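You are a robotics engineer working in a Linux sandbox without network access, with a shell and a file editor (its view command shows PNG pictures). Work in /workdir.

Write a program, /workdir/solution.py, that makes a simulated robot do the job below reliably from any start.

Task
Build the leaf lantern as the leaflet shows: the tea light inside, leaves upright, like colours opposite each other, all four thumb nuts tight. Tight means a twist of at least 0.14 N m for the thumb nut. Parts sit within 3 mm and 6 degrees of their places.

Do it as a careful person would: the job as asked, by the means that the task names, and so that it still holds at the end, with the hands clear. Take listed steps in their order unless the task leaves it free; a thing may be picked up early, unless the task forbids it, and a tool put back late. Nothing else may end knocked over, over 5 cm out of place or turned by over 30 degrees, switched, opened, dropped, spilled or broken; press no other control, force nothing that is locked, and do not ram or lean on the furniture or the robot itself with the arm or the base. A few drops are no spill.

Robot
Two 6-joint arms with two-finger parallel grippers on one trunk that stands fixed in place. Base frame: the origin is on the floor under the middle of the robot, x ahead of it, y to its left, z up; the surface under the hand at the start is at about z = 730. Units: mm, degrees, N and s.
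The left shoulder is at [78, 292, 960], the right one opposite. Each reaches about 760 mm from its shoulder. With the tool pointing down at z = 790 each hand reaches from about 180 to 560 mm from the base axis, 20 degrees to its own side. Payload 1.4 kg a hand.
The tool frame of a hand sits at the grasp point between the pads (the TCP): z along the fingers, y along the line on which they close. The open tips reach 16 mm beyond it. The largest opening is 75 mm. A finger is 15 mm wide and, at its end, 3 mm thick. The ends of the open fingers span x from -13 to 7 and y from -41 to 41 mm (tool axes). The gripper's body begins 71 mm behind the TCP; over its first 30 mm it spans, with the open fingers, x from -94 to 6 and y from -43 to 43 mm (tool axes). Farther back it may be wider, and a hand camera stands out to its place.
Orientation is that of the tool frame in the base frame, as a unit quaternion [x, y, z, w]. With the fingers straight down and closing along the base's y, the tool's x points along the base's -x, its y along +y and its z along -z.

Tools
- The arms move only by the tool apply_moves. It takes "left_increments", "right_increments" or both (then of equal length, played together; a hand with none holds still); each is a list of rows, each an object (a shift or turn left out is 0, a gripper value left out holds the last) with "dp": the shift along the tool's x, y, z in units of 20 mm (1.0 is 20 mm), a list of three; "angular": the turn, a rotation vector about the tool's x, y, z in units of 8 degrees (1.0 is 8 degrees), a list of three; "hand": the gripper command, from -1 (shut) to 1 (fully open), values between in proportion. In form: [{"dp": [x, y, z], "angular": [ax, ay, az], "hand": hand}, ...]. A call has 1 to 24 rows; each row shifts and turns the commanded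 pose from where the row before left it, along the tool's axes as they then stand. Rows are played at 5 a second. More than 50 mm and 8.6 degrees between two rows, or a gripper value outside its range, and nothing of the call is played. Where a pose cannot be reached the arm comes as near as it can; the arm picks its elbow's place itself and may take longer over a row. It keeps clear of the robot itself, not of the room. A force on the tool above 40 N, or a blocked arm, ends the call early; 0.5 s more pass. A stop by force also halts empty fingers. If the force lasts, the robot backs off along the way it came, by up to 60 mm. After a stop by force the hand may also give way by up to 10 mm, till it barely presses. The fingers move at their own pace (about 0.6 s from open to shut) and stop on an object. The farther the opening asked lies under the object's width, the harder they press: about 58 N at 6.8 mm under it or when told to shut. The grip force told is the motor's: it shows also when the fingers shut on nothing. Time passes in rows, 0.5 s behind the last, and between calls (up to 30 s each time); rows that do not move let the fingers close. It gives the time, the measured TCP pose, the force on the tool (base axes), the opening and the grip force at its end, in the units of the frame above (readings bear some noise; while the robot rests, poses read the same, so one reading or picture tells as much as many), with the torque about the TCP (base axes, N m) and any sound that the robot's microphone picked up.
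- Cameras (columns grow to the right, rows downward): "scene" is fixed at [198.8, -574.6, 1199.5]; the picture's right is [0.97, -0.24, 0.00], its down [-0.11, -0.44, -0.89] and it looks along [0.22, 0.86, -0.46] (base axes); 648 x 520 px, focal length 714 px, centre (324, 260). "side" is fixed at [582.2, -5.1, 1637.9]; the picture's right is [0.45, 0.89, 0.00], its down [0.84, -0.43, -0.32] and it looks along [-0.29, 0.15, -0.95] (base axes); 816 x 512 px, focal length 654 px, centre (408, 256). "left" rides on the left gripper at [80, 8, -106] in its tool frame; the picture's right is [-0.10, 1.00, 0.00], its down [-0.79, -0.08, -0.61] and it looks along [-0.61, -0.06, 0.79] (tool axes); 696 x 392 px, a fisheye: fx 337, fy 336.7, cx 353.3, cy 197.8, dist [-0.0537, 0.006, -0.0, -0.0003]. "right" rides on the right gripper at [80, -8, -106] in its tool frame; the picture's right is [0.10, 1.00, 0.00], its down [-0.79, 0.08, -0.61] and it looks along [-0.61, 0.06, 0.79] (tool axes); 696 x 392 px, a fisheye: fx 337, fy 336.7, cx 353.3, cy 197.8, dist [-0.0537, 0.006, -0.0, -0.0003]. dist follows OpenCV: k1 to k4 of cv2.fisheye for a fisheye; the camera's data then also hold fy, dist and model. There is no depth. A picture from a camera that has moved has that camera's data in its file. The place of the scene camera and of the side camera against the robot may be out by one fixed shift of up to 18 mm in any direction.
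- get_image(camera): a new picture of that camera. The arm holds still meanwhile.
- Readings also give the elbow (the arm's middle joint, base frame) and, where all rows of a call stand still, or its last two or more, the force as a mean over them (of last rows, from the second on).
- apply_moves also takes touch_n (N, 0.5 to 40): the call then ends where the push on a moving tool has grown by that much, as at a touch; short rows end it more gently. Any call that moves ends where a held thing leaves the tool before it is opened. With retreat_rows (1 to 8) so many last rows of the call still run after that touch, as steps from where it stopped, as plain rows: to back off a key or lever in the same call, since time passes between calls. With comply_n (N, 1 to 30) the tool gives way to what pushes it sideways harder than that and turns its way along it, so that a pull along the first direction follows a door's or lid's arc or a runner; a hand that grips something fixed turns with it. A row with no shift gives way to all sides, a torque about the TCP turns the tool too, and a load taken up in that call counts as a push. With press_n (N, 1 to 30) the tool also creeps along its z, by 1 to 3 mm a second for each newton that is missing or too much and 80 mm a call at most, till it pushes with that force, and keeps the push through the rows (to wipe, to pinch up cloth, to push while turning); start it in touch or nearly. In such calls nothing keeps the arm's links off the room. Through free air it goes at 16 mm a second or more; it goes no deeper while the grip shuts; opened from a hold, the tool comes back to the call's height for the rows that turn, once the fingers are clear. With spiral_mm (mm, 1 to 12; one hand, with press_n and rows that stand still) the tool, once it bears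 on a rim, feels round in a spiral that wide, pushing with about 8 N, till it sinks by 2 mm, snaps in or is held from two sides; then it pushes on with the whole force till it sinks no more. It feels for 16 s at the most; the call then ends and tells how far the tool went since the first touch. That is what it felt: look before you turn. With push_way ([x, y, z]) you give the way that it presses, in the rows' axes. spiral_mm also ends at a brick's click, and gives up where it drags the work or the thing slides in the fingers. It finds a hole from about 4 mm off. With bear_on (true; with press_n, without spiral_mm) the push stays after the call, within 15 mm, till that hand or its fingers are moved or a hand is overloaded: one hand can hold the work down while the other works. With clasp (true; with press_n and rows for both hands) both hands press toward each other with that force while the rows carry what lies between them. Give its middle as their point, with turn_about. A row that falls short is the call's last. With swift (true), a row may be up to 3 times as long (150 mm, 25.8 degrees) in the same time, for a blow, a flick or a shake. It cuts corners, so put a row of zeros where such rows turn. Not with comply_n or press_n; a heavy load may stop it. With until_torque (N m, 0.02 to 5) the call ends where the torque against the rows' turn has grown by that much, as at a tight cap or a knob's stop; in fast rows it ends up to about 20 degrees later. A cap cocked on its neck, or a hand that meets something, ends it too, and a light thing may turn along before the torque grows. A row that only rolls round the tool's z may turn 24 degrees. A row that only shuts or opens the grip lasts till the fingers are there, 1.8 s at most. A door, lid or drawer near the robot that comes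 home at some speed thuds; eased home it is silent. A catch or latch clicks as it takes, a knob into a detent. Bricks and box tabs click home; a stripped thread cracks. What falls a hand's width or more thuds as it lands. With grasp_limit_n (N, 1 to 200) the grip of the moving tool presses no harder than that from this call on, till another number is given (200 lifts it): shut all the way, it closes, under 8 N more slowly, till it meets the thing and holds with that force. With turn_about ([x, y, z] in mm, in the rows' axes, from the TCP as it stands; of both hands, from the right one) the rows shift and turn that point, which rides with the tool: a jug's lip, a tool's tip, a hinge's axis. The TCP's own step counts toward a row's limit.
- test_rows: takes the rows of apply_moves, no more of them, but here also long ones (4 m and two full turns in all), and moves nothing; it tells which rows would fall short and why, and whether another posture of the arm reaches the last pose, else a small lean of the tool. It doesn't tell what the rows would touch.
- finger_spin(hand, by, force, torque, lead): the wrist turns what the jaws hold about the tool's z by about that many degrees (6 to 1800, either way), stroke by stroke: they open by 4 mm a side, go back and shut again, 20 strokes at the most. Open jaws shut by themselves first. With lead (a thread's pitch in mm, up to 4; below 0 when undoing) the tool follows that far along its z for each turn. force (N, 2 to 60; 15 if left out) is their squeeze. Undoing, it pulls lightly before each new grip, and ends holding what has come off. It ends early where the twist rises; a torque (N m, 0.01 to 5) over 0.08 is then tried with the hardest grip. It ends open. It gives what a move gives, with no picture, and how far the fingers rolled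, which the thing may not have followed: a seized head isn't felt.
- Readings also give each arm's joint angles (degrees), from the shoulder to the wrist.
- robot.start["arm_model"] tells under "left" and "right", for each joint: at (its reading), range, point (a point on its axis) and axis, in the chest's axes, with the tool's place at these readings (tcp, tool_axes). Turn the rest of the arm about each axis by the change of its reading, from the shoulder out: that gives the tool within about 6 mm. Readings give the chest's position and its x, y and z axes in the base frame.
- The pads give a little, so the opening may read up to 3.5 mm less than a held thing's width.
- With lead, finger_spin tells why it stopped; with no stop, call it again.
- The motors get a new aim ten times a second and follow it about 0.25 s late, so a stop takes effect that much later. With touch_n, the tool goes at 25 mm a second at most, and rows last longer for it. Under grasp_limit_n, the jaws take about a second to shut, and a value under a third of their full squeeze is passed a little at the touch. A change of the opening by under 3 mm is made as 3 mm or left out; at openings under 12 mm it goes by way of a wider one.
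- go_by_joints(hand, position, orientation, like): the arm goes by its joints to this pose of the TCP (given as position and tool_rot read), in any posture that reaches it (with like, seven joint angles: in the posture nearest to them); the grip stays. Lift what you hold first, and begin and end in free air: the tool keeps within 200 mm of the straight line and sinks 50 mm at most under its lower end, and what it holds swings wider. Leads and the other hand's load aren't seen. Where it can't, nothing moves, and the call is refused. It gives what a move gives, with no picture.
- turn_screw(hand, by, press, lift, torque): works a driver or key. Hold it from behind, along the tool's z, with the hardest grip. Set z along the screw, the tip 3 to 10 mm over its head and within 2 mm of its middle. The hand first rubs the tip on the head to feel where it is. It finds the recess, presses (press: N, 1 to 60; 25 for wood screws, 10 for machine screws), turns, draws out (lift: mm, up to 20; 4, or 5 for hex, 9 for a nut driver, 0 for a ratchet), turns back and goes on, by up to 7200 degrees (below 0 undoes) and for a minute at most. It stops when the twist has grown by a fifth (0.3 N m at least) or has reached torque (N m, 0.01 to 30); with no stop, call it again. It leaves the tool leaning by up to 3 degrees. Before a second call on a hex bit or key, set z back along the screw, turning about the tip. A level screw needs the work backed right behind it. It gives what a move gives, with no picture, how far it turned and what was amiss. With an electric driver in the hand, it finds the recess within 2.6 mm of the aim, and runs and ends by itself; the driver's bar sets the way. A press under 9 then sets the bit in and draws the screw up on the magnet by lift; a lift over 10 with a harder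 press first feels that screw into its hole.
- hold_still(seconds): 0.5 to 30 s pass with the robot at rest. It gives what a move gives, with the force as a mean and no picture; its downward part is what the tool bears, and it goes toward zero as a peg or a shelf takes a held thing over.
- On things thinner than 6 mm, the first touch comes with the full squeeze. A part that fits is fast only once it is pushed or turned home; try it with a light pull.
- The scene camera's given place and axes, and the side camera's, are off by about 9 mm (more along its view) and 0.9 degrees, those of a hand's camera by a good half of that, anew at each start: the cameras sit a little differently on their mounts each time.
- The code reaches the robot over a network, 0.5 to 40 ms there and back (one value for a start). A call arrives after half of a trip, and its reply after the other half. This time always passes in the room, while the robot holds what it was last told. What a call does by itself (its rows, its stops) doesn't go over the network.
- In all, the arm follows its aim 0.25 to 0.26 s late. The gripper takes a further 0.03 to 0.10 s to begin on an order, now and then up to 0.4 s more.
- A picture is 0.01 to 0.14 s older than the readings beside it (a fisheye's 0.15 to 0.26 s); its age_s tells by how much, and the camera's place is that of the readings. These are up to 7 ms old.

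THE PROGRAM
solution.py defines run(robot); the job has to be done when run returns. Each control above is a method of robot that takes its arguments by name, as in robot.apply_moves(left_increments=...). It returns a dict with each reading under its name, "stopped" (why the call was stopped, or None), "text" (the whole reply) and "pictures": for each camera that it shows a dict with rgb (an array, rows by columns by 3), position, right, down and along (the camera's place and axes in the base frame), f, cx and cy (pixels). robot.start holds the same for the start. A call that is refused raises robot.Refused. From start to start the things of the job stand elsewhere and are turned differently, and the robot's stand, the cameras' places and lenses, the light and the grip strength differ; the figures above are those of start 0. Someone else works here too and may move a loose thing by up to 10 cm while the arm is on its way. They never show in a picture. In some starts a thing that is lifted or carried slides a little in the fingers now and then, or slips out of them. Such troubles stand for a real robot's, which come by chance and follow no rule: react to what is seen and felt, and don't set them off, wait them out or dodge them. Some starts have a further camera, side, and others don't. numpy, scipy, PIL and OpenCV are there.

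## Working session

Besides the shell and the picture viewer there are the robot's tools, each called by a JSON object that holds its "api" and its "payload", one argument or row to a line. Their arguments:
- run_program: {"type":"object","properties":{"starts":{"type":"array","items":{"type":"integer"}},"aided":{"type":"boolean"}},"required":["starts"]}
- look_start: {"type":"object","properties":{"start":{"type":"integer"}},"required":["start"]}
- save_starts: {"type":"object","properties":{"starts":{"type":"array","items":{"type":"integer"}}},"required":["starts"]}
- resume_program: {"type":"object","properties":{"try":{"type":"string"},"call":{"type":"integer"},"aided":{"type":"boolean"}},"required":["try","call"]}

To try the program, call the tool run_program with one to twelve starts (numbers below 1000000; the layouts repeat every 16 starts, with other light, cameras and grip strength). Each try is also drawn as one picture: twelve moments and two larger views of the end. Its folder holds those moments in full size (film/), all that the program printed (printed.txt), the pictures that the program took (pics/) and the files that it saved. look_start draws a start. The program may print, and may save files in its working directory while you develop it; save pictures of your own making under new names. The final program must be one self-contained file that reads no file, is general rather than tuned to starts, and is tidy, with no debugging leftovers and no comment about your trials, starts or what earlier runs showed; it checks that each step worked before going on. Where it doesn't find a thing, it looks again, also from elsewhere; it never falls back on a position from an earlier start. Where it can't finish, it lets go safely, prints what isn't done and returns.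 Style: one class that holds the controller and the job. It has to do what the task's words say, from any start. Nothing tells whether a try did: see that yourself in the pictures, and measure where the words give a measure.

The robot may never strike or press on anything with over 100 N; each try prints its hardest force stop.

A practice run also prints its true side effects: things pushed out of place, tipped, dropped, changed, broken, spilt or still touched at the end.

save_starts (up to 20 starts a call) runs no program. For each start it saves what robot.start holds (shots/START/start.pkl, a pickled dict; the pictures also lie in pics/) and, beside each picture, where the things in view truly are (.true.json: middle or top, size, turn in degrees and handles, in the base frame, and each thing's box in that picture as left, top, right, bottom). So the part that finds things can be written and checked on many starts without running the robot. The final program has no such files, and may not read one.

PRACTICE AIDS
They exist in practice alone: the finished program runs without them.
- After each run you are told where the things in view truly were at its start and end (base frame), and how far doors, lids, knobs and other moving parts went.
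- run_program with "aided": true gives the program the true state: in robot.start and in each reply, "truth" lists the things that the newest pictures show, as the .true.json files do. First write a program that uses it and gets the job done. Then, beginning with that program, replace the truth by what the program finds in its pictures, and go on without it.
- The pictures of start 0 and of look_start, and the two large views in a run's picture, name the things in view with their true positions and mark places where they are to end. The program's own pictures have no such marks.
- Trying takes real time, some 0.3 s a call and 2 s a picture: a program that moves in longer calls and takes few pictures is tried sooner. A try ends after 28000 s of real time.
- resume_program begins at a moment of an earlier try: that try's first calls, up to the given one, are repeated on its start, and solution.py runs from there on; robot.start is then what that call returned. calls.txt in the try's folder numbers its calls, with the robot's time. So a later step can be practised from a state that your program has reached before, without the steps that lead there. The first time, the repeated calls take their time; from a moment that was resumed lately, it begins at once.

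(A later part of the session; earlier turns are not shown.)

```bash
cd /workdir; wc -l src/* dev/*; cat src/a_geometry.py src/b1_kit.py
```

```text
   225 src/a_geometry.py
   147 src/b1_kit.py
    48 src/b2_arm.py
   207 src/c_class.py
   177 src/d_vision.py
    61 src/e_find.py
    50 src/f_survey.py
    47 src/g_plan.py
   105 src/h_handle.py
    29 dev/aik.py
    12 dev/arm.pkl
    32 dev/ba0.py
    78 dev/ba1.py
   103 dev/ba2.py
    12 dev/crop.py
    84 dev/devmix.py
    26 dev/edge0.py
    25 dev/feas.py
    21 dev/fing.py
    46 dev/fing2.py
    17 dev/ik_part.py
     3 dev/lg.sh
    70 dev/lib0.py
     5 dev/mk.sh
    10 dev/mont.py
    26 dev/off.py
    37 dev/p1.py
    36 dev/p2.py
    14 dev/reach.py
    18 dev/reach2.py
    40 dev/rp.py
     9 dev/show1.py
    12 dev/t1.py
    45 dev/t2.py
     9 dev/t3.py
    33 dev/t4.py
     5 dev/t5.py
    35 dev/tune.py
    29 dev/vis0.py
    56 dev/x1.py
    19 dev/x2.py
     7 dev/x3.py
    13 dev/x4.py
    16 dev/x5.py
    42 dev/xlib.py
  2141 total
"""Builds the leaf lantern with two arms, guided by the cameras on the hands.

All poses are 4 x 4 matrices in mm. The frame of the job is the robot's base frame with the
work board fixed in it; every look fits the outlines of the known parts to the pictures, which
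gives the true pose of the hands and of the parts, whatever the arms' own readings say.
"""
from functools import lru_cache
from types import SimpleNamespace

import cv2
import numpy as np
from scipy.linalg import block_diag
from scipy.spatial import ConvexHull, cKDTree
from scipy.spatial.transform import Rotation

HANDS = ("left", "right")
OTHER = {"left": "right", "right": "left"}
SIDE = {"left": 1, "right": -1}
X, Y, Z = np.eye(3)


# ---------------------------------------------------------------------------- poses

def turn(vector):
    """Rotation matrix of a rotation vector in degrees."""
    return cv2.Rodrigues(np.radians(np.asarray(vector, float)))[0]


def turn_of(matrix):
    """Rotation vector, in degrees, of a rotation matrix or a pose."""
    return Rotation.from_matrix(matrix[:3, :3]).as_rotvec(degrees=True)


def pose(position=(0, 0, 0), rotation=np.eye(3)):
    result = np.eye(4)
    result[:3, :3], result[:3, 3] = rotation, position
    return result


def upright(position, yaw=0.0):
    return pose(position, turn(Z * yaw))


def pointing(position, yaw=0.0, tilt=0.0, roll=0.0):
    """Tool pose: fingers down, tilted toward the heading yaw and rolled about that heading."""
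    return pose(position, turn(Z * yaw) @ turn(X * roll) @ turn(-Y * tilt) @ np.diag([-1.0, 1, -1]))


def inverse(frame):
    return pose(-frame[:3, :3].T @ frame[:3, 3], frame[:3, :3].T)


def place(frame, points):
    return np.asarray(points, float) @ frame[:3, :3].T + frame[:3, 3]


def shifted(frame, shift):
    return pose(frame[:3, 3] + shift, frame[:3, :3])


def nudged(frame, twist):
    """The frame shifted and turned along its own axes."""
    return frame @ pose(twist[:3], turn(twist[3:]))


def twist_between(start, end):
    step = inverse(start) @ end
    return np.r_[step[:3, 3], turn_of(step)]


def between(start, end, share):
    return nudged(start, share * twist_between(start, end))


def carried_spread(frame, doubt):
    """Covariance of a pose whose doubt is given along and about the axes of a frame fixed in it."""
    rotation, lever = frame[:3, :3], np.cross(frame[:3, 3], np.radians(frame[:3, :3].T)).T
    effect = np.block([[rotation, lever], [np.zeros((3, 3)), rotation]])
    return effect @ np.diag(np.square(doubt)) @ effect.T


def yaw_of(frame):
    return np.degrees(np.arctan2(frame[1, 0], frame[0, 0]))


def lean_of(frame):
    return np.degrees(np.arccos(np.clip(frame[2, 2], -1, 1)))


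def wrap(angle, period=360.0):
    return (angle + period / 2) % period - period / 2


def length(vectors):
    return np.linalg.norm(vectors, axis=-1)


def unit(vectors):
    return vectors / (length(vectors)[..., None] + 1e-12)


def circle(count):
    angles = (np.arange(count) + 0.5) * 2 * np.pi / count
    return np.stack([np.cos(angles), np.sin(angles), 0 * angles], 1)


# ---------------------------------------------------------------------------- lenses

def project(lens, points):
    """Pixels of points given in a camera's frame."""
    x, y, z = np.moveaxis(points, -1, 0)
    if lens.get("model") != "fisheye":
        z = np.maximum(z, 1e-6)
        return np.stack([lens["f"] * x / z + lens["cx"], lens["f"] * y / z + lens["cy"]], -1)
    radius = np.hypot(x, y) + 1e-9
    angle = np.minimum(np.arctan2(radius, z), 1.6)
    scale = angle * np.polyval([*lens["dist"][::-1], 1], angle ** 2) / radius
    return np.stack([lens["f"] * scale * x + lens["cx"], lens["fy"] * scale * y + lens["cy"]], -1)


def camera_pose(picture):
    axes = np.array([picture["right"], picture["down"], picture["along"]]).T
    return pose(picture["position"], Rotation.from_matrix(axes).as_matrix())


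# ---------------------------------------------------------------------------- shapes
# A shape is a list of pieces. An edge sample is a row of point, tangent and the normals of the
# two faces that meet there; a barrel is a round wall, whose outline depends on the viewpoint; a
# solid is a convex lump that hides what lies behind it.

def edge(start, end, face, other_face, step=3.0):
    start, end = np.array(start, float), np.array(end, float)
    count = max(1, int(length(end - start) / step))
    points = start + (np.arange(count)[:, None] + 1) / (count + 1) * (end - start)
    return [("edge", np.hstack([points, np.tile(np.r_[unit(end - start), face, other_face], (count, 1))]))]


def rim(corners, height, facing=1, step=3.0):
    """Edges of a level polygon: anticlockwise round a lump, clockwise round a hollow."""
    pieces = []
    for a, b in zip(corners, np.roll(corners, -1, 0)):
        a, b = np.r_[a, height], np.r_[b, height]
        pieces += edge(a, b, unit(np.cross(b - a, Z)), facing * Z, step)
    return pieces


def rectangle(half_x, half_y, x=0.0, y=0.0):
    return np.array([[-1, -1], [1, -1], [1, 1], [-1, 1]]) * [half_x, half_y] + [x, y]


def uprights(corners, low, high, step=3.0):
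    pieces = []
    for before, here, after in zip(np.roll(corners, 1, 0), corners, np.roll(corners, -1, 0)):
        faces = [unit(np.cross(np.r_[side, 0], Z)) for side in (here - before, after - here)]
        pieces += edge(np.r_[here, low], np.r_[here, high], *faces, step)
    return pieces


def solid(points):
    points = np.array(points, float)
    planes = np.unique(ConvexHull(points).equations.round(6), axis=0)
    middle = (points.min(0) + points.max(0)) / 2
    return [("solid", SimpleNamespace(points=points, planes=planes, middle=middle, radius=length(points - middle).max()))]


def lump(corners, low, high):
    return solid([[*corner, z] for corner in corners for z in (low, high)])


def block(corners, low, high, step=3.0):
    return rim(corners, high, 1, step) + rim(corners, low, -1, step) + uprights(corners, low, high, step) + lump(corners, low, high)


def ring(radius, height, facing=1, outward=1, x=0.0, y=0.0, step=2.0):
    out = circle(max(8, int(2 * np.pi * radius / step)))
    return [("edge", np.hstack([radius * out + [x, y, height], np.cross(Z, out), outward * out, 0 * out + facing * Z]))]


def barrel(radius, low, high, x=0.0, y=0.0, step=3.0):
    count = max(2, int((high - low) / step))
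    heights = low + (high - low) * (np.arange(count) + 1) / (count + 1)
    return [("barrel", np.array([[x, y, z, radius] for z in heights]))] + lump(radius * circle(12)[:, :2] + [x, y], low, high)


def drum(radius, low, high, step=2.0):
    return ring(radius, high, 1, step=step) + ring(radius, low, -1, step=step) + barrel(radius, low, high, step=step)


def shape(pieces, dark=False):
    def of(kind):
        return [piece for name, piece in pieces if name == kind]
    return SimpleNamespace(edges=np.vstack(of("edge") + [np.zeros((0, 12))]), barrels=np.vstack(of("barrel") + [np.zeros((0, 4))]),
                           solids=of("solid"), dark=dark)


def outline(form, eye):
    """Points, tangents and outward directions (zero on a crease) of the edges that face the eye."""
    points, tangents, one, two = np.split(form.edges, 4, 1)
    sight = unit(eye - points)
    first, second = (sight * one).sum(1), (sight * two).sum(1)
    seen = np.maximum(first, second) > 0.03
    outward = (one + two) * (np.minimum(first, second) < 0)[:, None]
    axis, radius = form.barrels[:, :3], form.barrels[:, 3:]
    toward = (eye - axis) * [1, 1, 0]
    cosine = np.minimum(radius / (length(toward)[:, None] + 1e-9), 1)
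    walls = [unit(toward) * cosine + side * np.cross(Z, unit(toward)) * np.sqrt(1 - cosine ** 2) for side in (1, -1)]
    return (np.vstack([points[seen], *(axis + radius * wall for wall in walls)]),
            np.vstack([tangents[seen], np.tile(Z, (2 * len(axis), 1))]), np.vstack([outward[seen], *walls]))


def hidden(form, eye, points, margin):
    """Which points the shape, grown by the margin, hides from the eye (all in its own frame)."""
    result = np.zeros(len(points), bool)
    rays = points - eye
    squares = (rays ** 2).sum(1)
    for body in form.solids:
        share = np.clip(rays @ (body.middle - eye) / squares, 0, 1)
        near = np.nonzero(length(eye + share[:, None] * rays - body.middle) < body.radius + 2 * abs(margin))[0]
        if len(near):
            slope = rays[near] @ body.planes[:, :3].T
            slope[np.abs(slope) < 1e-9] = 1e-9
            crossing = (margin - body.planes @ np.r_[eye, 1]) / slope
            enter = np.where(slope < 0, crossing, 0).max(1)
            result[near] |= enter < np.minimum(np.where(slope > 0, crossing, 1).min(1), 1)
    return result


# ---------------------------------------------------------------------------- the kit
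# Each part has its origin in the middle of its foot. The board's is in the middle of its top.

BOARD_TOP = 739.0                           # about; in the robot's frame
BOARD, TABLE = np.array([175.0, 360.0]), -9.0  # half the board's size, and the height of the table under it
MAT = np.array([55.0, 0.0, 1.0])            # middle of the mat's top on the board
BASE_TOP, SEAT, ROD_TIP = 15.0, 11.0, 126.0  # heights on the base: its top, its hollows, the rods' tips
CORNERS = rectangle(50, 50)                 # the rods
POST_HEIGHT, PANE_HEIGHT, NUT_HEIGHT, DOME_PLUG = 100.0, 98.0, 14.3, 10.0
ROOF_PLATE, ROOF_HEIGHT, COLLAR = 5.7, 20.5, 23.0
PAD = np.array([0.0, 0.0, 7.0])             # middle of the pads in the tool frame


def board_shape():
    return shape(rim(rectangle(95, 95, *MAT[:2]), MAT[2], step=4) + rim(rectangle(*BOARD), 0, step=12))


def room_shape():
    """The racks, and the leaflet that leans back behind the board."""
    pieces = lump(rectangle(18, 108, -50, 232.5), 0, 12)
    for y in (-265, -205):
        pieces += lump(rectangle(83, 6, 62.5, y), 0, 21)
    for step in range(12):
        pieces += lump(rectangle(80, 360, 280 + 13 * step), TABLE, 25 * step + 15)
    return shape(pieces)


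def base_shape():
    pieces = block(rectangle(66, 66), 0, BASE_TOP)
    for x, y in CORNERS:
        pieces += barrel(3, BASE_TOP, ROD_TIP - 2, x, y, step=4)
    return shape(pieces, dark=True)


def post_shape():
    quarter = np.array([[-10, -10], [-2.2, -10], [-2.2, -6], [2.2, -6], [2.2, -10]])
    section = np.vstack([quarter @ turn(Z * angle)[:2, :2].T for angle in (0, 90, 180, 270)])
    square = rectangle(10, 10)
    return shape(rim(section, POST_HEIGHT, 1, 2) + rim(section, 0, -1, 2) + uprights(square, 0, POST_HEIGHT)
                 + lump(square, 0, POST_HEIGHT), dark=True)


def pane_shape():
    return shape(block(rectangle(43, 1.5), 0, PANE_HEIGHT), dark=True)


def roof_shape():
    pieces = block(rectangle(66, 66), 0, ROOF_PLATE) + barrel(COLLAR, ROOF_PLATE, ROOF_HEIGHT)
    pieces += ring(19.2, ROOF_HEIGHT, outward=-1) + ring(COLLAR, ROOF_HEIGHT)
    return shape(pieces, dark=True)


def nut_shape():
    return shape(drum(10.8, 0, NUT_HEIGHT, 1.5) + ring(3.3, NUT_HEIGHT, outward=-1, step=1))


def light_shape():
    return shape(drum(18.3, 0, 16) + lump(3.5 * circle(6)[:, :2], 16, 33))


def dome_shape():
    cap = np.vstack([29 * circle(16) + (DOME_PLUG + 1) * Z, 8 * circle(16) + 21.5 * Z])
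    return shape(ring(29, DOME_PLUG + 1) + ring(5.5, 36.7, step=1) + barrel(6, 22, 36, step=1.5) + solid(cap)
                 + lump(18 * circle(12)[:, :2], 0, DOME_PLUG))


def platform_shape():
    """The front of the robot, in its own frame, with the margin that the arms keep from it."""
    pieces = lump(rectangle(160, 410), BOARD_TOP, 868)
    for side in (-1, 1):
        pieces += lump(65 * circle(12)[:, :2] + [60, 300 * side], 868, 1030)
    return shape(pieces)


def gripper_shape(opening):
    """The outlines of the fingers as the hand's own camera sees them, and the bulk of the hand."""
    pieces = []
    for side in (-1, 1):
        def at(x, y, z):
            return np.array([x, side * (opening / 2 + y), z])
        tip, knuckle, root = at(7, 2.89, 16), at(7.1, 7.65, -11.7), at(7.05, 21.95, -46.1)
        pieces += edge(tip, knuckle, X, side * Y, 1.5) + edge(knuckle, root, X, side * Y, 1.5)
        pieces += edge(at(-19, 0.15, -1), at(-48, 2.05, -33), -side * Y, -X + Z, 1.5)
        pieces += edge(at(7, 1.3, 16), at(7, 2.5, 16), X, Z)
        pieces += solid([tip, knuckle, at(7, 0, 16), at(-8, 0, 16), at(-8, 3, 16), at(7, 0, -11.7), at(-29, 1, -11.7), at(-29, 6, -11.7)])
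        pieces += solid([knuckle, at(7, 0, -11.7), at(-29, 1, -11.7), at(-29, 6, -11.7), at(7, 25, -53), at(7, 25, -71),
                         at(7, 3, -71), at(-85, 4, -71), at(-85, 25, -71)])
    pieces += lump(rectangle(50, 44, -44), -101, -68) + lump(36 * circle(8)[:, :2] + [-44, 0], -260, -101)
    pieces += lump(rectangle(38, 12, 30), -132, -108)
    return shape(pieces, dark=True)


def skin(form, spacing=6.0):
    """Points that cover the solids of a shape."""
    points = []
    for body in form.solids:
        for a, b, c in body.points[ConvexHull(body.points).simplices]:
            count = int(max(length(b - a), length(c - a), length(c - b)) / spacing) + 1
            shares = np.array([(i, j) for i in range(count + 1) for j in range(count + 1 - i)]) / count
            points.append(a + shares @ [b - a, c - a])
    points = np.vstack(points)
    return points[np.unique((points / (0.6 * spacing)).round(), axis=0, return_index=True)[1]]


@lru_cache(maxsize=None)
def gripper_skin(opening):
    return skin(shape([("solid", body) for body in gripper_shape(opening).solids] + lump(rectangle(17, 24, 82), -126, -90)))


def grip(height, tilt, yaw=0.0, roll=0.0, aside=0.0):
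    """Tool pose in a part's frame with the middle of the pads at that height."""
    return pointing([aside, 0, height], yaw, tilt, roll) @ pose(-PAD)


def grip_above(height, tilt, yaw=0.0):
    """The same, with the lowest corner of the fingers at that height."""
    return grip(height + 9 * np.cos(np.radians(tilt)) + 7.5 * abs(np.sin(np.radians(tilt))), tilt, yaw)


def kind(form, title, width, opening, release, symmetry, lift, entry, grips):
    """What the hands need to know about a kind of part.

    width is what the jaws read on it, opening what they need to go round it and release to leave it;
    it looks the same after a turn of symmetry degrees; lift frees it from where it stands; entry is how far above its
    seat it begins to be guided; grips are pairs of a cost and a tool pose in its frame."""
    return SimpleNamespace(form=form, skin=skin(form), title=title, width=width, opening=opening, release=release, lift=lift, entry=entry,
                           grips=grips, turns=[upright([0, 0, 0], yaw) for yaw in range(0, 360, symmetry)])


TILTS = (0, 10, 20, 30, 40, -15, -30)
KINDS = {
    "base": kind(base_shape(), "base", 5, 22, 20, 90, 30, 0, []),
    "light": kind(light_shape(), "tea light", 35.5, 52, 41, 15, 45, 3, [(abs(t - 10) / 5, grip_above(5, t)) for t in TILTS]),
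    "post": kind(post_shape(), "post", 19.3, 35, 30, 90, 45, ROD_TIP - SEAT,
                 [(abs(t - 20) / 5 + (h - 70) / 5, grip(h, t)) for t in range(0, 51, 5) for h in (70, 84)]),
    "pane": kind(pane_shape(), "pane", 2.1, 22, 14, 180, 32, POST_HEIGHT, [(abs(t - 15) / 5, grip(86, t)) for t in range(0, 51, 5)]),
    "roof": kind(roof_shape(), "roof", 45, 62, 58, 90, 45, ROD_TIP - SEAT - POST_HEIGHT,
                 [(abs(t - 20) / 5, grip_above(ROOF_PLATE + 2.5, t, yaw)) for t in TILTS[:5] for yaw in range(0, 90, 15)]),
    "nut": kind(nut_shape(), "thumb nut", 21, 35, 32, 15, 45, 0, [(abs(t) / 5, grip_above(3, t)) for t in TILTS]),
    "dome": kind(dome_shape(), "dome", 11, 28, 24, 15, 45, DOME_PLUG, [(abs(t - 15) / 5, grip_above(24, t)) for t in TILTS]),
}


def kind_of(name):
    return KINDS[name.rstrip("0123456789")]
```

```bash
cd /workdir; cat src/b2_arm.py src/c_class.py
```

```text
# ---------------------------------------------------------------------------- the arms

SHOULDER = np.array([60.1, 300.0, 959.9])
SHOULDER_OFFSET, UPPER_ARM, FOREARM, WRIST_LINK, ELBOW_BEND = 20.0, 264.0, 252.2, 74.0, 13.76
WRIST = np.array([-44.0, 0.0, -166.3])      # in the tool frame
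JOINT_LOW, JOINT_HIGH = np.array([-140, -85, 5, -85, 8, -108]), np.array([140, 112, 170, 86, 172, 108])
HAND_BALLS = np.array([[x, side * y, z, radius] for side in (-1, 1) for x, y, z, radius in (
    (0, 35, 0, 22), (-15, 42, -40, 32), (-60, 42, -55, 30), (-15, 22, -85, 38), (-70, 22, -85, 38), (-44, 0, -130, 45), (30, 0, -120, 20), (82, 6, -108, 32))])


def joints_of(hand, tool):
    """Joint angles for a tool pose in the robot's frame, and about how many mm it is from a limit."""
    wrist = place(tool, WRIST) - SHOULDER * [1, SIDE[hand], 1]
    heading = np.degrees(np.arctan2(wrist[1], wrist[0]))
    axes = turn(-Z * heading) @ tool[:3, :3]
    pitch = np.arctan2(-axes[2, 2], axes[0, 2])
    out = np.hypot(*wrist[:2]) - SHOULDER_OFFSET - WRIST_LINK * np.cos(pitch)
    up = wrist[2] + WRIST_LINK * np.sin(pitch)
    span = np.hypot(out, up)
    elbow = np.arccos(np.clip((span ** 2 - UPPER_ARM ** 2 - FOREARM ** 2) / (2 * UPPER_ARM * FOREARM), -1, 1))
    lift = np.arctan2(out, up) - np.arctan2(FOREARM * np.sin(elbow), UPPER_ARM + FOREARM * np.cos(elbow))
    back = -np.array([np.sin(pitch), 0, np.cos(pitch)]) @ axes
    lift, elbow, pitch, swing, roll = np.degrees([lift, elbow, pitch, np.arcsin(axes[1, 2]), np.arctan2(-back[1], back[0])])
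    elbow += ELBOW_BEND
    angles = np.array([heading, lift, elbow, pitch + 90 - lift - elbow, 90 - swing, roll])
    return angles, min(UPPER_ARM + FOREARM - span, 4 * np.minimum(angles - JOINT_LOW, JOINT_HIGH - angles).min())


def tool_of(hand, angles):
    """Tool pose in the robot's frame for these joint angles."""
    heading, lift, elbow, bend, swing, roll = angles
    slopes = np.radians([lift, lift + elbow - ELBOW_BEND, lift + elbow + bend])
    links = np.array([UPPER_ARM, FOREARM, WRIST_LINK])
    wrist = turn(Z * heading) @ [SHOULDER_OFFSET + links @ np.sin(slopes), 0, links @ np.cos(slopes)]
    axes = turn(Z * heading) @ turn(Y * (lift + elbow + bend)) @ turn(X * (swing - 90)) @ turn(Z * roll)
    return pose(SHOULDER * [1, SIDE[hand], 1] + wrist - axes @ WRIST, axes)


def arm_balls(hand, tool):
    """Centres and radii of balls that cover an arm, in the robot's frame."""
    heading, lift, elbow, bend = joints_of(hand, tool)[0][:4]
    slopes = np.radians([lift, lift + elbow - ELBOW_BEND, lift + elbow + bend])
    links = np.c_[np.sin(slopes), 0 * slopes, np.cos(slopes)] * np.c_[[UPPER_ARM, FOREARM, WRIST_LINK]]
    steps = np.cumsum(np.repeat(links / np.c_[[6, 6, 2]], [6, 6, 2], 0), 0) + SHOULDER_OFFSET * X
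    centres = place(upright(SHOULDER * [1, SIDE[hand], 1], heading), steps)
    return np.vstack([np.c_[centres, np.full(len(centres), 55)], np.c_[place(tool, HAND_BALLS[:, :3]), HAND_BALLS[:, 3]]])


# An arm is off by: fixed offsets of its joints, their play and sag at the present posture, the
# place of the robot against the board, and the place of the fingers on the wrist.
ARM_DOUBT = np.array([0.3, 0.5, 0.5, 2.5, 2.0, 3.0, 0.12, 0.04, 0.07, 0.13, 0.13, 0.1,
                      25, 25, 4, 0.5, 0.7, 4, 0.8, 0.8, 0.8, 0.2, 0.2, 0.2])
PLAY_RANGE = np.array([0.5, 25, 25, 25, 25, 25])     # joint travel over which the play is forgotten
LOOK_DOUBT = np.array([0.2, 0.2, 0.2, 0.04, 0.04, 0.04])
IN_GRIP = np.array([0.6, 0.3, 0.6, 0.4, 1.5, 0.6])   # how a thing can move between the pads
SEATED = np.array([0.4, 0.4, 0.4, 0.3, 0.3, 0.8])    # how a part can move in its seat
FLAT = np.array([1.0, 1.0, 0.02, 0.01, 0.01, 1.0])  # how a thing that lies flat can move


class LanternBuilder:
    """The controller of both arms, and the job."""

    class Trouble(Exception):
        """A step did not work."""

    def __init__(self, robot):
        self.robot, self.reply = robot, robot.start
        self.parts, self.arms = {}, {}
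        for hand in HANDS:
            reading = self.reading(hand)
            self.arms[hand] = SimpleNamespace(
                aim=reading, angles=joints_of(hand, reading)[0], opening=None, offsets=np.zeros(6), play=np.zeros(6),
                stand=np.eye(4), tool=np.eye(4), spread=np.diag(ARM_DOUBT ** 2), mount=None, load=None, held_width=0.0, watching=False)
            self.add(hand, None, reading)
        self.note(robot.start)

    # ------------------------------------------------------------------------ where the hands truly are

    def reading(self, hand):
        return pose(self.reply[hand + "_position"], Rotation.from_quat(self.reply[hand + "_tool_rot"]).as_matrix())

    def width(self, hand):
        return self.reply[hand + "_grip_width"]

    def true_pose(self, hand, reading, change=np.zeros(24)):
        """Where the tool is, over the board, when it reads like this."""
        arm = self.arms[hand]
        angles = joints_of(hand, reading)[0]
        bent = inverse(tool_of(hand, angles)) @ tool_of(hand, angles + arm.offsets + arm.play + change[:6] + change[6:12])
        return nudged(np.eye(4), change[12:18]) @ arm.stand @ reading @ bent @ nudged(arm.tool, change[18:])

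    def reading_for(self, hand, goal, rounds=3):
        reading = inverse(self.arms[hand].stand) @ goal
        for _ in range(rounds):
            reading = reading @ inverse(self.true_pose(hand, reading)) @ goal
        return reading

    def sensitivity(self, hand):
        reading = self.reading(hand)
        here = self.true_pose(hand, reading)
        return np.array([twist_between(here, self.true_pose(hand, reading, 0.01 * change)) for change in np.eye(24)]).T / 0.01

    def expected(self, hand):
        effect = self.sensitivity(hand)
        return self.true_pose(hand, self.reading(hand)), effect @ self.arms[hand].spread @ effect.T + np.diag(LOOK_DOUBT ** 2)

    def learn(self, hand, mean, spread):
        """Kalman update of the arm's errors with the pose that a look has given the hand."""
        arm, seen = self.arms[hand], self.parts[hand]
        gain = arm.spread @ self.sensitivity(hand).T @ np.linalg.inv(spread)
        change = gain @ twist_between(mean, seen.local)
        arm.spread = arm.spread - gain @ (spread - seen.spread) @ gain.T
        arm.offsets, arm.play = arm.offsets + change[:6], arm.play + change[6:12]
        arm.stand, arm.tool = nudged(np.eye(4), change[12:18]) @ arm.stand, nudged(arm.tool, change[18:])

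    def note(self, reply):
        """Takes in the readings of a reply."""
        self.reply = reply
        for hand, arm in self.arms.items():
            angles = joints_of(hand, self.reading(hand))[0]
            kept = np.ones(24)
            kept[6:12] = np.exp(-np.maximum(np.abs(angles - arm.angles) - 0.05, 0) / PLAY_RANGE)
            arm.angles, arm.play = angles, arm.play * kept[6:12]
            arm.spread = arm.spread * np.outer(kept, kept) + np.diag((1 - kept ** 2) * ARM_DOUBT ** 2)
            self.parts[hand].local = self.true_pose(hand, self.reading(hand))
            if arm.opening is None or abs(arm.opening - self.width(hand)) > 0.4:
                arm.opening = self.width(hand)
                self.parts[hand].form = gripper_shape(arm.opening)

    # ------------------------------------------------------------------------ moving

    def run_rows(self, hand, aims, opening=None, rest=1, pace=35.0, **options):
        """Leads the commanded pose through these poses."""
        arm = self.arms[hand]
        steps, last = [], arm.aim
        for aim in aims:
            twist = twist_between(last, aim)
            count = int(max(length(twist[:3]) / pace, length(twist[3:]) / 8)) + 1
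            steps += [between(last, aim, (k + 1) / count) for k in range(count)]
            last = aim
        steps += [last] * rest
        while steps:
            batch, steps = steps[:24], steps[24:]
            twists = [twist_between(a, b) for a, b in zip([arm.aim] + batch, batch)]
            rows = [{"dp": (twist[:3] / 20).round(6).tolist(), "angular": (twist[3:] / 8).round(6).tolist()} for twist in twists]
            if opening is not None:
                rows[0]["hand"] = float(np.clip(opening / 37.5 - 1, -1, 1))
            self.note(self.robot.apply_moves(**{hand + "_increments": rows}, **options))
            cut_short = self.reply["stopped"] or any("out of reach" in key for key in self.reply)
            arm.aim = self.reading(hand) if cut_short else batch[-1]
            self.check_load(hand)
            if cut_short:
                raise self.Trouble(f"the {hand} hand did not get there: {self.reply['stopped'] or 'out of reach'}")

    def check_load(self, hand):
        name = self.arms[hand].load
        if name and (self.width(hand) < self.arms[hand].held_width - 1.4 or "left the tool" in (self.reply["stopped"] or "")):
            self.arms[hand].load = None
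            self.lose(name)
            raise self.Trouble(f"the {kind_of(name).title} slipped out of the fingers")

    def go(self, hand, goal, **options):
        self.run_rows(hand, [self.reading_for(hand, goal)], **options)

    def set_opening(self, hand, opening, **options):
        self.run_rows(hand, [], opening, **options)

    def correct(self, hand, goal, gain=1.0, **options):
        """A short move from where the hand truly is, which keeps the lead of the command over the tool."""
        here = self.where(hand)
        step = inverse(self.reading_for(hand, here)) @ self.reading_for(hand, between(here, goal, gain))
        self.run_rows(hand, [self.arms[hand].aim @ step], **options)

    # ------------------------------------------------------------------------ keeping clear

    def skyline(self, margin, without=(), floor=TABLE):
        """Height of what stands around, grown sideways by the margin, as a function of points."""
        bodies = [np.c_[rectangle(*BOARD), np.zeros(4)], np.c_[rectangle(95, 95, *MAT[:2]), np.ones(4)]]
        for name, part in self.parts.items():
            if not set(self.chain(name)) & {*HANDS, *without}:
                bodies += [place(self.where(name), body.points) for body in part.form.solids]
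        heights, corner = np.full((901, 1301), TABLE, np.float32), np.array([500, 650])
        for points in sorted(bodies, key=lambda points: points[:, 2].max()):
            cv2.fillConvexPoly(heights, cv2.convexHull((16 * (points[:, :2] + corner)[:, ::-1]).astype(np.int32)), points[:, 2].max(), shift=4)
        heights = np.maximum(cv2.dilate(heights, cv2.getStructuringElement(cv2.MORPH_ELLIPSE, (2 * margin + 1,) * 2)), floor)

        def height(points):
            cells = np.clip((points[..., :2] + corner + 0.5).astype(int), 0, [900, 1300])
            return heights[cells[..., 0], cells[..., 1]]
        return height

    def bulk(self, hand, opening):
        """Points all over the hand and its load, in the tool frame."""
        loads = [place(inverse(self.where(hand)) @ self.where(name), kind_of(name).skin)
                 for name in self.parts if hand in list(self.chain(name))[1:]]
        return np.vstack([gripper_skin(round(opening)), *loads])

    @staticmethod
    def headroom(bulk, goals, skyline):
        return min((points[:, 2] - skyline(points)).min() for points in (place(goal, bulk) for goal in goals))

    def reach(self, hand, goals):
        """About how many mm the hardest of these poses lies within the arm's reach."""
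        return min(joints_of(hand, self.reading_for(hand, goal, 1))[1] for goal in goals)

    def gap(self, hand, goals, others):
        """Distance between the arms, with this hand at any of the goals and the other one at any of the others."""
        mine, theirs = (np.vstack([self.balls(arm, step) for step in steps]) for arm, steps in ((hand, goals), (OTHER[hand], others)))
        return (length(mine[:, None, :3] - theirs[:, :3]) - mine[:, 3:] - theirs[:, 3]).min()

    def balls(self, hand, goal):
        balls = arm_balls(hand, self.reading_for(hand, goal, 1))
        balls[:, :3] = place(self.arms[hand].stand, balls[:, :3])
        return np.vstack([balls, np.r_[place(goal, 25 * Z), 85]]) if self.arms[hand].load else balls

    def park(self, hand):
        rest = pointing([290, 420 * SIDE[hand], 970])
        if length(twist_between(rest, self.arms[hand].aim)) > 20:
            self.travel(hand, self.true_pose(hand, rest), polite=False)

    def make_room(self, hand, goals):
        if self.gap(hand, goals, [self.where(OTHER[hand])]) < 20:
            self.park(OTHER[hand])

    def travel(self, hand, goal, opening=None, polite=True):
        """Takes the hand from one pose in free air to another, on an arc over whatever is in between."""
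        aim, self.arms[hand].watching = self.reading_for(hand, goal), False
        start, end = joints_of(hand, self.arms[hand].aim)[0], joints_of(hand, aim)[0]
        bulk, tight, wide = self.bulk(hand, opening or self.width(hand)), self.skyline(1), self.skyline(10, floor=28)
        shares = np.linspace(0, 1, 41)[1:, None]
        best = (np.inf, None)
        for rise, ramp, draw in [(0, 1, 0)] + [(rise, ramp, draw) for rise in (6, 12, 20, 30) for ramp in (0.4, 0.15) for draw in (0, 0.7)]:
            if rise >= best[0]:
                break
            arch = np.minimum(np.minimum(shares, 1 - shares) / ramp, 1)
            onward = shares if rise == 0 else np.clip((shares - 0.3 * ramp) / (1 - 0.6 * ramp), 0, 1)
            path = start + onward * (end - start) + arch * rise * np.array([0, -1, draw * 0.5, draw * 0.5, 0, 0])
            path = [tool_of(hand, angles) for angles in np.clip(path, JOINT_LOW, JOINT_HIGH)]
            points = np.array([place(self.true_pose(hand, step), bulk) for step in path])
            cost = rise + 2 * np.clip(12 - (points[..., 2] - wide(points)).min(1), 0, 25).sum()
            if cost < best[0] and (points[..., 2] > tight(points)).all():
                best = (cost, path)
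        if best[1] is None:
            raise self.Trouble(f"there is no free way for the {hand} hand")
        if polite:
            self.make_room(hand, [self.true_pose(hand, step) for step in best[1][3::2]])
        aims, last = [], self.arms[hand].aim
        for step, following in zip(best[1], best[1][1:]):
            twist = twist_between(last, following)
            if length(twist[:3]) > 30 or length(twist[3:]) > 7.5:
                aims.append(step)
                last = step
        self.run_rows(hand, aims + [aim], opening)
```

```bash
cd /workdir; cat src/d_vision.py src/e_find.py src/f_survey.py
```

```text
    # ------------------------------------------------------------------------ seeing

    def add(self, name, form, local, parent=None, slack=None):
        self.parts[name] = SimpleNamespace(form=form, local=local, parent=parent, rest=None, slack=slack, spread=np.zeros((6, 6)),
                                           support=0.0, marks=0.0)

    def chain(self, name):
        while name:
            yield name
            name = self.parts[name].parent

    def where(self, name):
        frame = np.eye(4)
        for link in self.chain(name):
            frame = self.parts[link].local @ frame
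        return frame

    def attach(self, name, parent):
        """From now on the part moves with that parent."""
        part = self.parts[name]
        part.local, part.parent = inverse(self.where(parent)) @ self.where(name), parent

    def eye(self, view):
        return self.where(view.hand) @ self.arms[view.hand].mount

    @staticmethod
    def develop(hand, picture):
        rgb = picture["rgb"].astype(np.float32)
        rows, columns = np.indices(rgb.shape[:2])
        inside = np.hypot(columns - picture["cx"], rows - picture["cy"]) < 0.99 * picture["f"]
        inside[:3], inside[-3:], inside[:, :3], inside[:, -3:] = False, False, False, False
        return SimpleNamespace(hand=hand, lens=picture, rgb=rgb, inside=inside)

    def in_sight(self, view, points):
        """Pixels of the points, and which of them the picture shows."""
        eye = self.eye(view)
        pixels = project(view.lens, place(inverse(eye), points))
        height, width = view.inside.shape
        cells = np.clip(pixels.round().astype(int), 0, [width - 1, height - 1])
        shown = view.inside[cells[:, 1], cells[:, 0]]
        for name, part in self.parts.items():
            frame = inverse(self.where(name))
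            rest = np.nonzero(shown)[0]
            local, origin = place(frame, points[rest]), place(frame, eye[:3, 3])
            blocked = hidden(part.form, origin, local, -0.4)
            if name in HANDS:
                near = length(local) < 40
                blocked |= ~near & hidden(part.form, origin, local, 1.5)
            shown[rest[blocked]] = False
        return pixels, shown

    def match(self, view, names, reach):
        """Pairs the samples on the outlines of these parts with edges found within reach pixels."""
        eye = self.eye(view)
        rows, owners = [], []
        for name in names:
            frame, form = self.where(name), self.parts[name].form
            points, tangents, outward = outline(form, place(inverse(frame), eye[:3, 3]))
            rows.append(np.hstack([points, place(frame, points), tangents @ frame[:3, :3].T, outward @ frame[:3, :3].T,
                                   np.full((len(points), 1), float(form.dark))]))
            owners += [name] * len(points)
        rows, owners = np.vstack(rows), np.array(owners)
        pixels, shown = self.in_sight(view, rows[:, 3:6])
        local, points, tangents, outward, dark = np.split(rows[shown], [3, 6, 9, 12], 1)
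        pixels, owners, dark = pixels[shown], owners[shown], dark[:, 0] > 0
        if not len(pixels):
            return None
        along, outside = (project(view.lens, place(inverse(eye), points + 0.2 * way)) - pixels for way in (tangents, outward))
        density = np.minimum(length(along) / 0.2, 1.0)
        along = unit(along)
        across = along[:, ::-1] * [1, -1]
        across[(across * outside).sum(1) < 0] *= -1
        crease = length(outward) == 0

        # A crease close beside another edge would be mistaken for it.
        a, b = cKDTree(pixels).query_pairs(max(3.5, min(reach, 6)), output_type="ndarray").T
        beside = (np.abs((along[a] * along[b]).sum(1)) > 0.9) & (np.abs(((pixels[a] - pixels[b]) * across[a]).sum(1)) > 0.6)
        crowded = np.zeros(len(pixels), bool)
        crowded[a[beside]] = crowded[b[beside]] = True

        steps = np.arange(-reach - 1.25, reach + 1.3, 0.5)
        profile = 0
        for slide in (-0.8, 0, 0.8):
            spots = (pixels[:, None] + steps[:, None] * across[:, None] + slide * along[:, None]).astype(np.float32)
            profile = profile + cv2.remap(view.rgb, spots, None, cv2.INTER_CUBIC, borderMode=cv2.BORDER_REPLICATE) / 3
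        light = (np.maximum(profile, 0) / 255) ** 2.2
        change = profile[:, 3:] - profile[:, :-3]
        slope, contrast = length(light[:, 3:] - light[:, :-3]), length(change)[:, 1:-1]
        offsets = (steps[3:] + steps[:-3])[1:-1] / 2
        peak = (slope[:, 1:-1] >= slope[:, :-2]) & (slope[:, 1:-1] > slope[:, 2:])
        brighter = np.maximum(change[..., 0], change[..., 0] - change[..., 2])[:, 1:-1] > 0
        peak &= np.where((dark & ~crease)[:, None], brighter | (contrast < 15), True)
        peak &= np.where((dark & crease)[:, None], contrast < 60, True)
        score = peak * np.sqrt(contrast) * np.exp(-0.5 * (offsets / reach) ** 2)
        index, best = np.arange(len(pixels)), score.argmax(1)
        low, top, high = (slope[index, best + k] for k in range(3))
        offset = offsets[best] + 0.25 * (low - high) / np.minimum(low - 2 * top + high, -1e-9)
        strength = np.where(score.max(1) > 0, contrast[index, best], 0)
        usable = ~(crease & crowded)
        weight = usable * (strength > 5) * density * np.minimum(strength / 20, 1) ** 2
        return SimpleNamespace(view=view, owners=owners, local=local, across=across, weight=weight, telling=usable * density * ~crease,
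                               pixels=pixels + np.clip(offset, -reach - 1, reach + 1)[:, None] * across)

    def misfit(self, marks, free):
        """Distances from the outlines to their edges, in pixels, and how they change with the free poses."""
        eye = self.eye(marks.view)
        points = np.zeros_like(marks.local)
        links = {}
        for name in set(marks.owners):
            own = marks.owners == name
            points[own] = place(self.where(name), marks.local[own])
            for link in self.chain(name):
                links[link] = links.get(link, 0) + own
        links[marks.view.hand] = links.get(marks.view.hand, 0) - np.ones(len(points))
        pixels = project(marks.view.lens, place(inverse(eye), points + np.vstack([np.zeros(3), 0.01 * np.eye(3)])[:, None]))
        errors = ((pixels - marks.pixels) * marks.across).sum(-1)
        gradient = (errors[1:] - errors[0]).T / 0.01
        jacobian = np.zeros((len(points), len(free), 6))
        for slot, name in enumerate(free):
            if name in links:
                frame = self.where(name)
                pull = gradient @ frame[:3, :3] * links[name][:, None]
                jacobian[:, slot] = np.hstack([pull, np.radians(np.cross(place(inverse(frame), points), pull))])
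        return errors[0], jacobian.reshape(len(points), -1)

    def fit(self, views, priors, names, reaches):
        """Moves parts and hands until the outlines of the named parts lie on the edges in the pictures.

        priors gives, for each one that may move, its likeliest pose and the covariance of that."""
        stiffness = block_diag(*[np.linalg.inv(spread) for _, spread in priors.values()])
        for reach in reaches:
            found = [marks for marks in (self.match(view, names, reach) for view in views) if marks]
            tolerance = max(0.5, reach / 4)
            for _ in range(3):
                normal = stiffness.copy()
                pull = stiffness @ np.concatenate([twist_between(mean, self.parts[name].local) for name, (mean, _) in priors.items()])
                for marks in found:
                    errors, jacobian = self.misfit(marks, priors)
                    weight = marks.weight / (1 + (errors / tolerance) ** 2) ** 1.5 / (1.5 * tolerance) ** 2
                    normal += jacobian.T @ (jacobian * weight[:, None])
                    pull += jacobian.T @ (weight * errors)
                for name, step in zip(priors, np.linalg.solve(normal, -pull).reshape(-1, 6)):
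                    self.parts[name].local = nudged(self.parts[name].local, step)
        spread = np.linalg.inv(normal)
        for slot, name in enumerate(priors):
            self.parts[name].spread = spread[6 * slot:6 * slot + 6, 6 * slot:6 * slot + 6]
        agreed = [(marks, (np.abs(self.misfit(marks, priors)[0]) < 1.0) & (marks.weight > 0)) for marks in found]
        for name in names:
            part = self.parts[name]
            part.marks = sum((marks.telling * (marks.owners == name)).sum() for marks in found)
            part.support = sum((marks.telling * good * (marks.owners == name)).sum() for marks, good in agreed) / max(part.marks, 1e-9)
        return found

    def snap(self, hand):
        return self.develop(hand, self.robot.get_image(camera=hand)["pictures"][hand])

    def study(self, views, names, reaches=(6, 3, 2), slack=None):
        """Fits the hands and the named parts to the views, and teaches the arms' models what that shows."""
        hands = {view.hand for view in views}
        priors = {hand: self.expected(hand) for hand in hands}
        for name in names:
            part = self.parts[name]
            give = (slack or {}).get(name, part.slack)
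            held = part.parent in HANDS
            priors[name] = (part.local if part.rest is None else part.rest,
                            carried_spread(inverse(part.local) @ pose(PAD) if held else np.eye(4), give))
        found = self.fit(views, priors, ["board", *names], reaches)
        if self.parts["board"].support > 0.6:
            for hand in hands:
                self.learn(hand, *priors[hand])
        return found

    def look(self, hands, names, reaches=(6, 3, 2), slack=None):
        views = [self.snap(hand) for hand in hands]
        self.study(views, names, reaches, slack)
        return views

    # ------------------------------------------------------------------------ finding things

    def plan_view(self, view, frame, half_x, half_y, cell):
        """The picture laid onto the level plane of the frame, and where that plane can be seen."""
        xs, ys = np.arange(-half_x, half_x + cell / 2, cell), np.arange(-half_y, half_y + cell / 2, cell)
        grid = np.stack(np.broadcast_arrays(xs[:, None], ys, 0.0), -1)
        pixels = project(view.lens, place(inverse(self.eye(view)) @ frame, grid)).astype(np.float32)
        clear = view.inside.astype(np.uint8)
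        for hand in HANDS:
            for body in self.parts[hand].form.solids:
                points = place(inverse(self.eye(view)) @ self.where(hand), body.points)
                points = (points[:, None, None] + np.linspace(0, 1, 5)[:, None] * (points[:, None] - points[:, None, None])).reshape(-1, 3)
                points = points[points[:, 2] > 0.3 * length(points)]
                if len(points) > 2:
                    cv2.fillConvexPoly(clear, cv2.convexHull(project(view.lens, points).astype(np.int32)), 0)
        seen = cv2.remap(cv2.erode(clear, np.ones((7, 7))), pixels, None, cv2.INTER_NEAREST) > 0
        return SimpleNamespace(rgb=cv2.remap(view.rgb, pixels, None, cv2.INTER_LINEAR), seen=seen, grid=grid, cell=cell, frame=frame)

    @staticmethod
    def materials(plan):
        """Where a plan view shows wood, the green mat, black, white or brass, judged against the wood."""
        red, green, blue = np.moveaxis(2.2 * np.log(plan.rgb + 4), -1, 0)
        tones = np.stack([green, green - red, blue - green], -1)
        warm = plan.seen & (tones[..., 1] < -0.2) & (plan.rgb[..., 0] > 100)
        if warm.sum() < 50:
            warm = np.ones_like(warm)
        level, greener, bluer = np.moveaxis(tones - np.median(tones[warm], 0), -1, 0)
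        kinds = {"wood": (level > -0.8) & (np.abs(greener) < 0.25) & (np.abs(bluer) < 0.5),
                 "mat": (level < -0.7) & (greener > 0.22) & (bluer < 0.45),
                 "black": (level < -1.3) & (greener > 0.15) & (bluer >= 0.45),
                 "white": (level > -0.6) & (greener > 0.2) & (bluer > 0.45),
                 "brass": (bluer < -0.35) & (greener < 0.3)}
        return {kind: (found & plan.seen).astype(np.float32) for kind, found in kinds.items()}

    @staticmethod
    def best_square(plan, layers, yaws):
        """The place and yaw at which square bands (map, from, to) are best filled, and how well."""
        reach = int(1.42 * max(outer for _, _, outer in layers) / plan.cell)
        offsets = np.stack(np.meshgrid(*[np.arange(-reach, reach + 1) * plan.cell] * 2, indexing="ij"), -1)
        best = (-1.0, None)
        for yaw in yaws:
            distance = np.abs(offsets @ turn(Z * yaw)[:2, :2]).max(-1)
            score = 1.0
            for layer, inner, outer in layers:
                band = ((distance >= inner) & (distance < outer)).astype(np.float32)
                filled, seen = (cv2.filter2D(image, -1, band / band.sum(), borderType=cv2.BORDER_CONSTANT)
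                                for image in (layer, plan.seen.astype(np.float32)))
                score = score * np.maximum(filled, 0) / (seen + 0.15) * 1.15
            cell = np.unravel_index(score.argmax(), score.shape)
            if score[cell] > best[0]:
                best = (score[cell], plan.frame @ upright(plan.grid[cell], yaw))
        return best

    def spot_board(self, view):
        """Score and pose of the board, as far as the pose of the view's hand is right."""
        plan = self.plan_view(view, self.arms[view.hand].stand @ upright([450, 0, BOARD_TOP]), 300, 400, 4)
        kinds = self.materials(plan)
        score, middle = self.best_square(plan, [(kinds["mat"] + kinds["black"], 0, 70), (kinds["mat"], 70, 93), (kinds["wood"], 100, 120)],
                                         range(-20, 21, 4))
        return score, middle @ pose(-MAT * [1, 1, 0])

    # ------------------------------------------------------------------------ getting to know the place

    def calibrate_camera(self, hand, views):
        """Finds how the camera sits on the hand from the fingers, the only thing that stays dark in all views."""
        view = self.develop(hand, dict(views[0].lens, rgb=np.max([view.rgb for view in views], 0)))
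        self.arms[hand].mount = inverse(self.reading(hand)) @ camera_pose(views[-1].lens)
        parts, self.parts = self.parts, {}
        self.add(hand, shape([]), np.eye(4))
        self.add("fingers", shape([("edge", parts[hand].form.edges)], dark=True), np.eye(4), hand)
        self.fit([view], {"fingers": (np.eye(4), np.diag(np.square([3.5] * 3 + [0.35] * 3)))}, ["fingers"], (25, 16, 8, 4, 2))
        fingers, self.parts = self.parts["fingers"], parts
        if fingers.support > 0.8:
            self.arms[hand].mount = inverse(fingers.local) @ self.arms[hand].mount
        return fingers.support > 0.8

    def move_origin(self, board):
        """Makes this pose the origin of the job's frame."""
        for hand, arm in self.arms.items():
            arm.stand = inverse(board) @ arm.stand
        self.note(self.reply)

    def lay_out_kit(self):
        self.add("board", board_shape(), np.eye(4))
        self.add("room", room_shape(), np.eye(4))
        self.add("base", base_shape(), pose(MAT), slack=0.7 * FLAT)
        for k in range(4):
            self.add(f"post{k}", post_shape(), pose([-50, 150 + 55 * k, 0]), slack=[0.5, 0.5, 0.05, 0.2, 0.2, 1.5])
            self.add(f"pane{k}", pane_shape(), pose([-5 + 45 * k, -235, 0], turn(-2 * Y) @ turn(90 * Z)), slack=[1.5, 0.7, 0.05, 1.5, 0.05, 0.7])
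        for name in self.parts:
            if name[:4] in ("post", "pane"):
                self.parts[name].rest = self.parts[name].local

    def lock_on(self, view):
        """Fits a view whose pose is still rough. Returns whether the board fits."""
        hand = view.hand
        score, board = self.spot_board(view)
        prior = self.expected(hand)
        names = ["board", "base"]
        best = None
        for start in (inverse(board) @ prior[0], prior[0]):
            self.parts[hand].local = start
            self.fit([view], {hand: prior}, ["board"], (24, 16, 10, 6))
            self.fit([view], {hand: prior}, names, (8, 5, 3, 2))
            if best is None or self.parts["board"].support > best[0]:
                best = (self.parts["board"].support, self.parts[hand].local)
        self.parts[hand].local = best[1]
        if best[0] > 0.7:
            self.study([view], ["base"], (3, 2))
        return best[0] > 0.7
```

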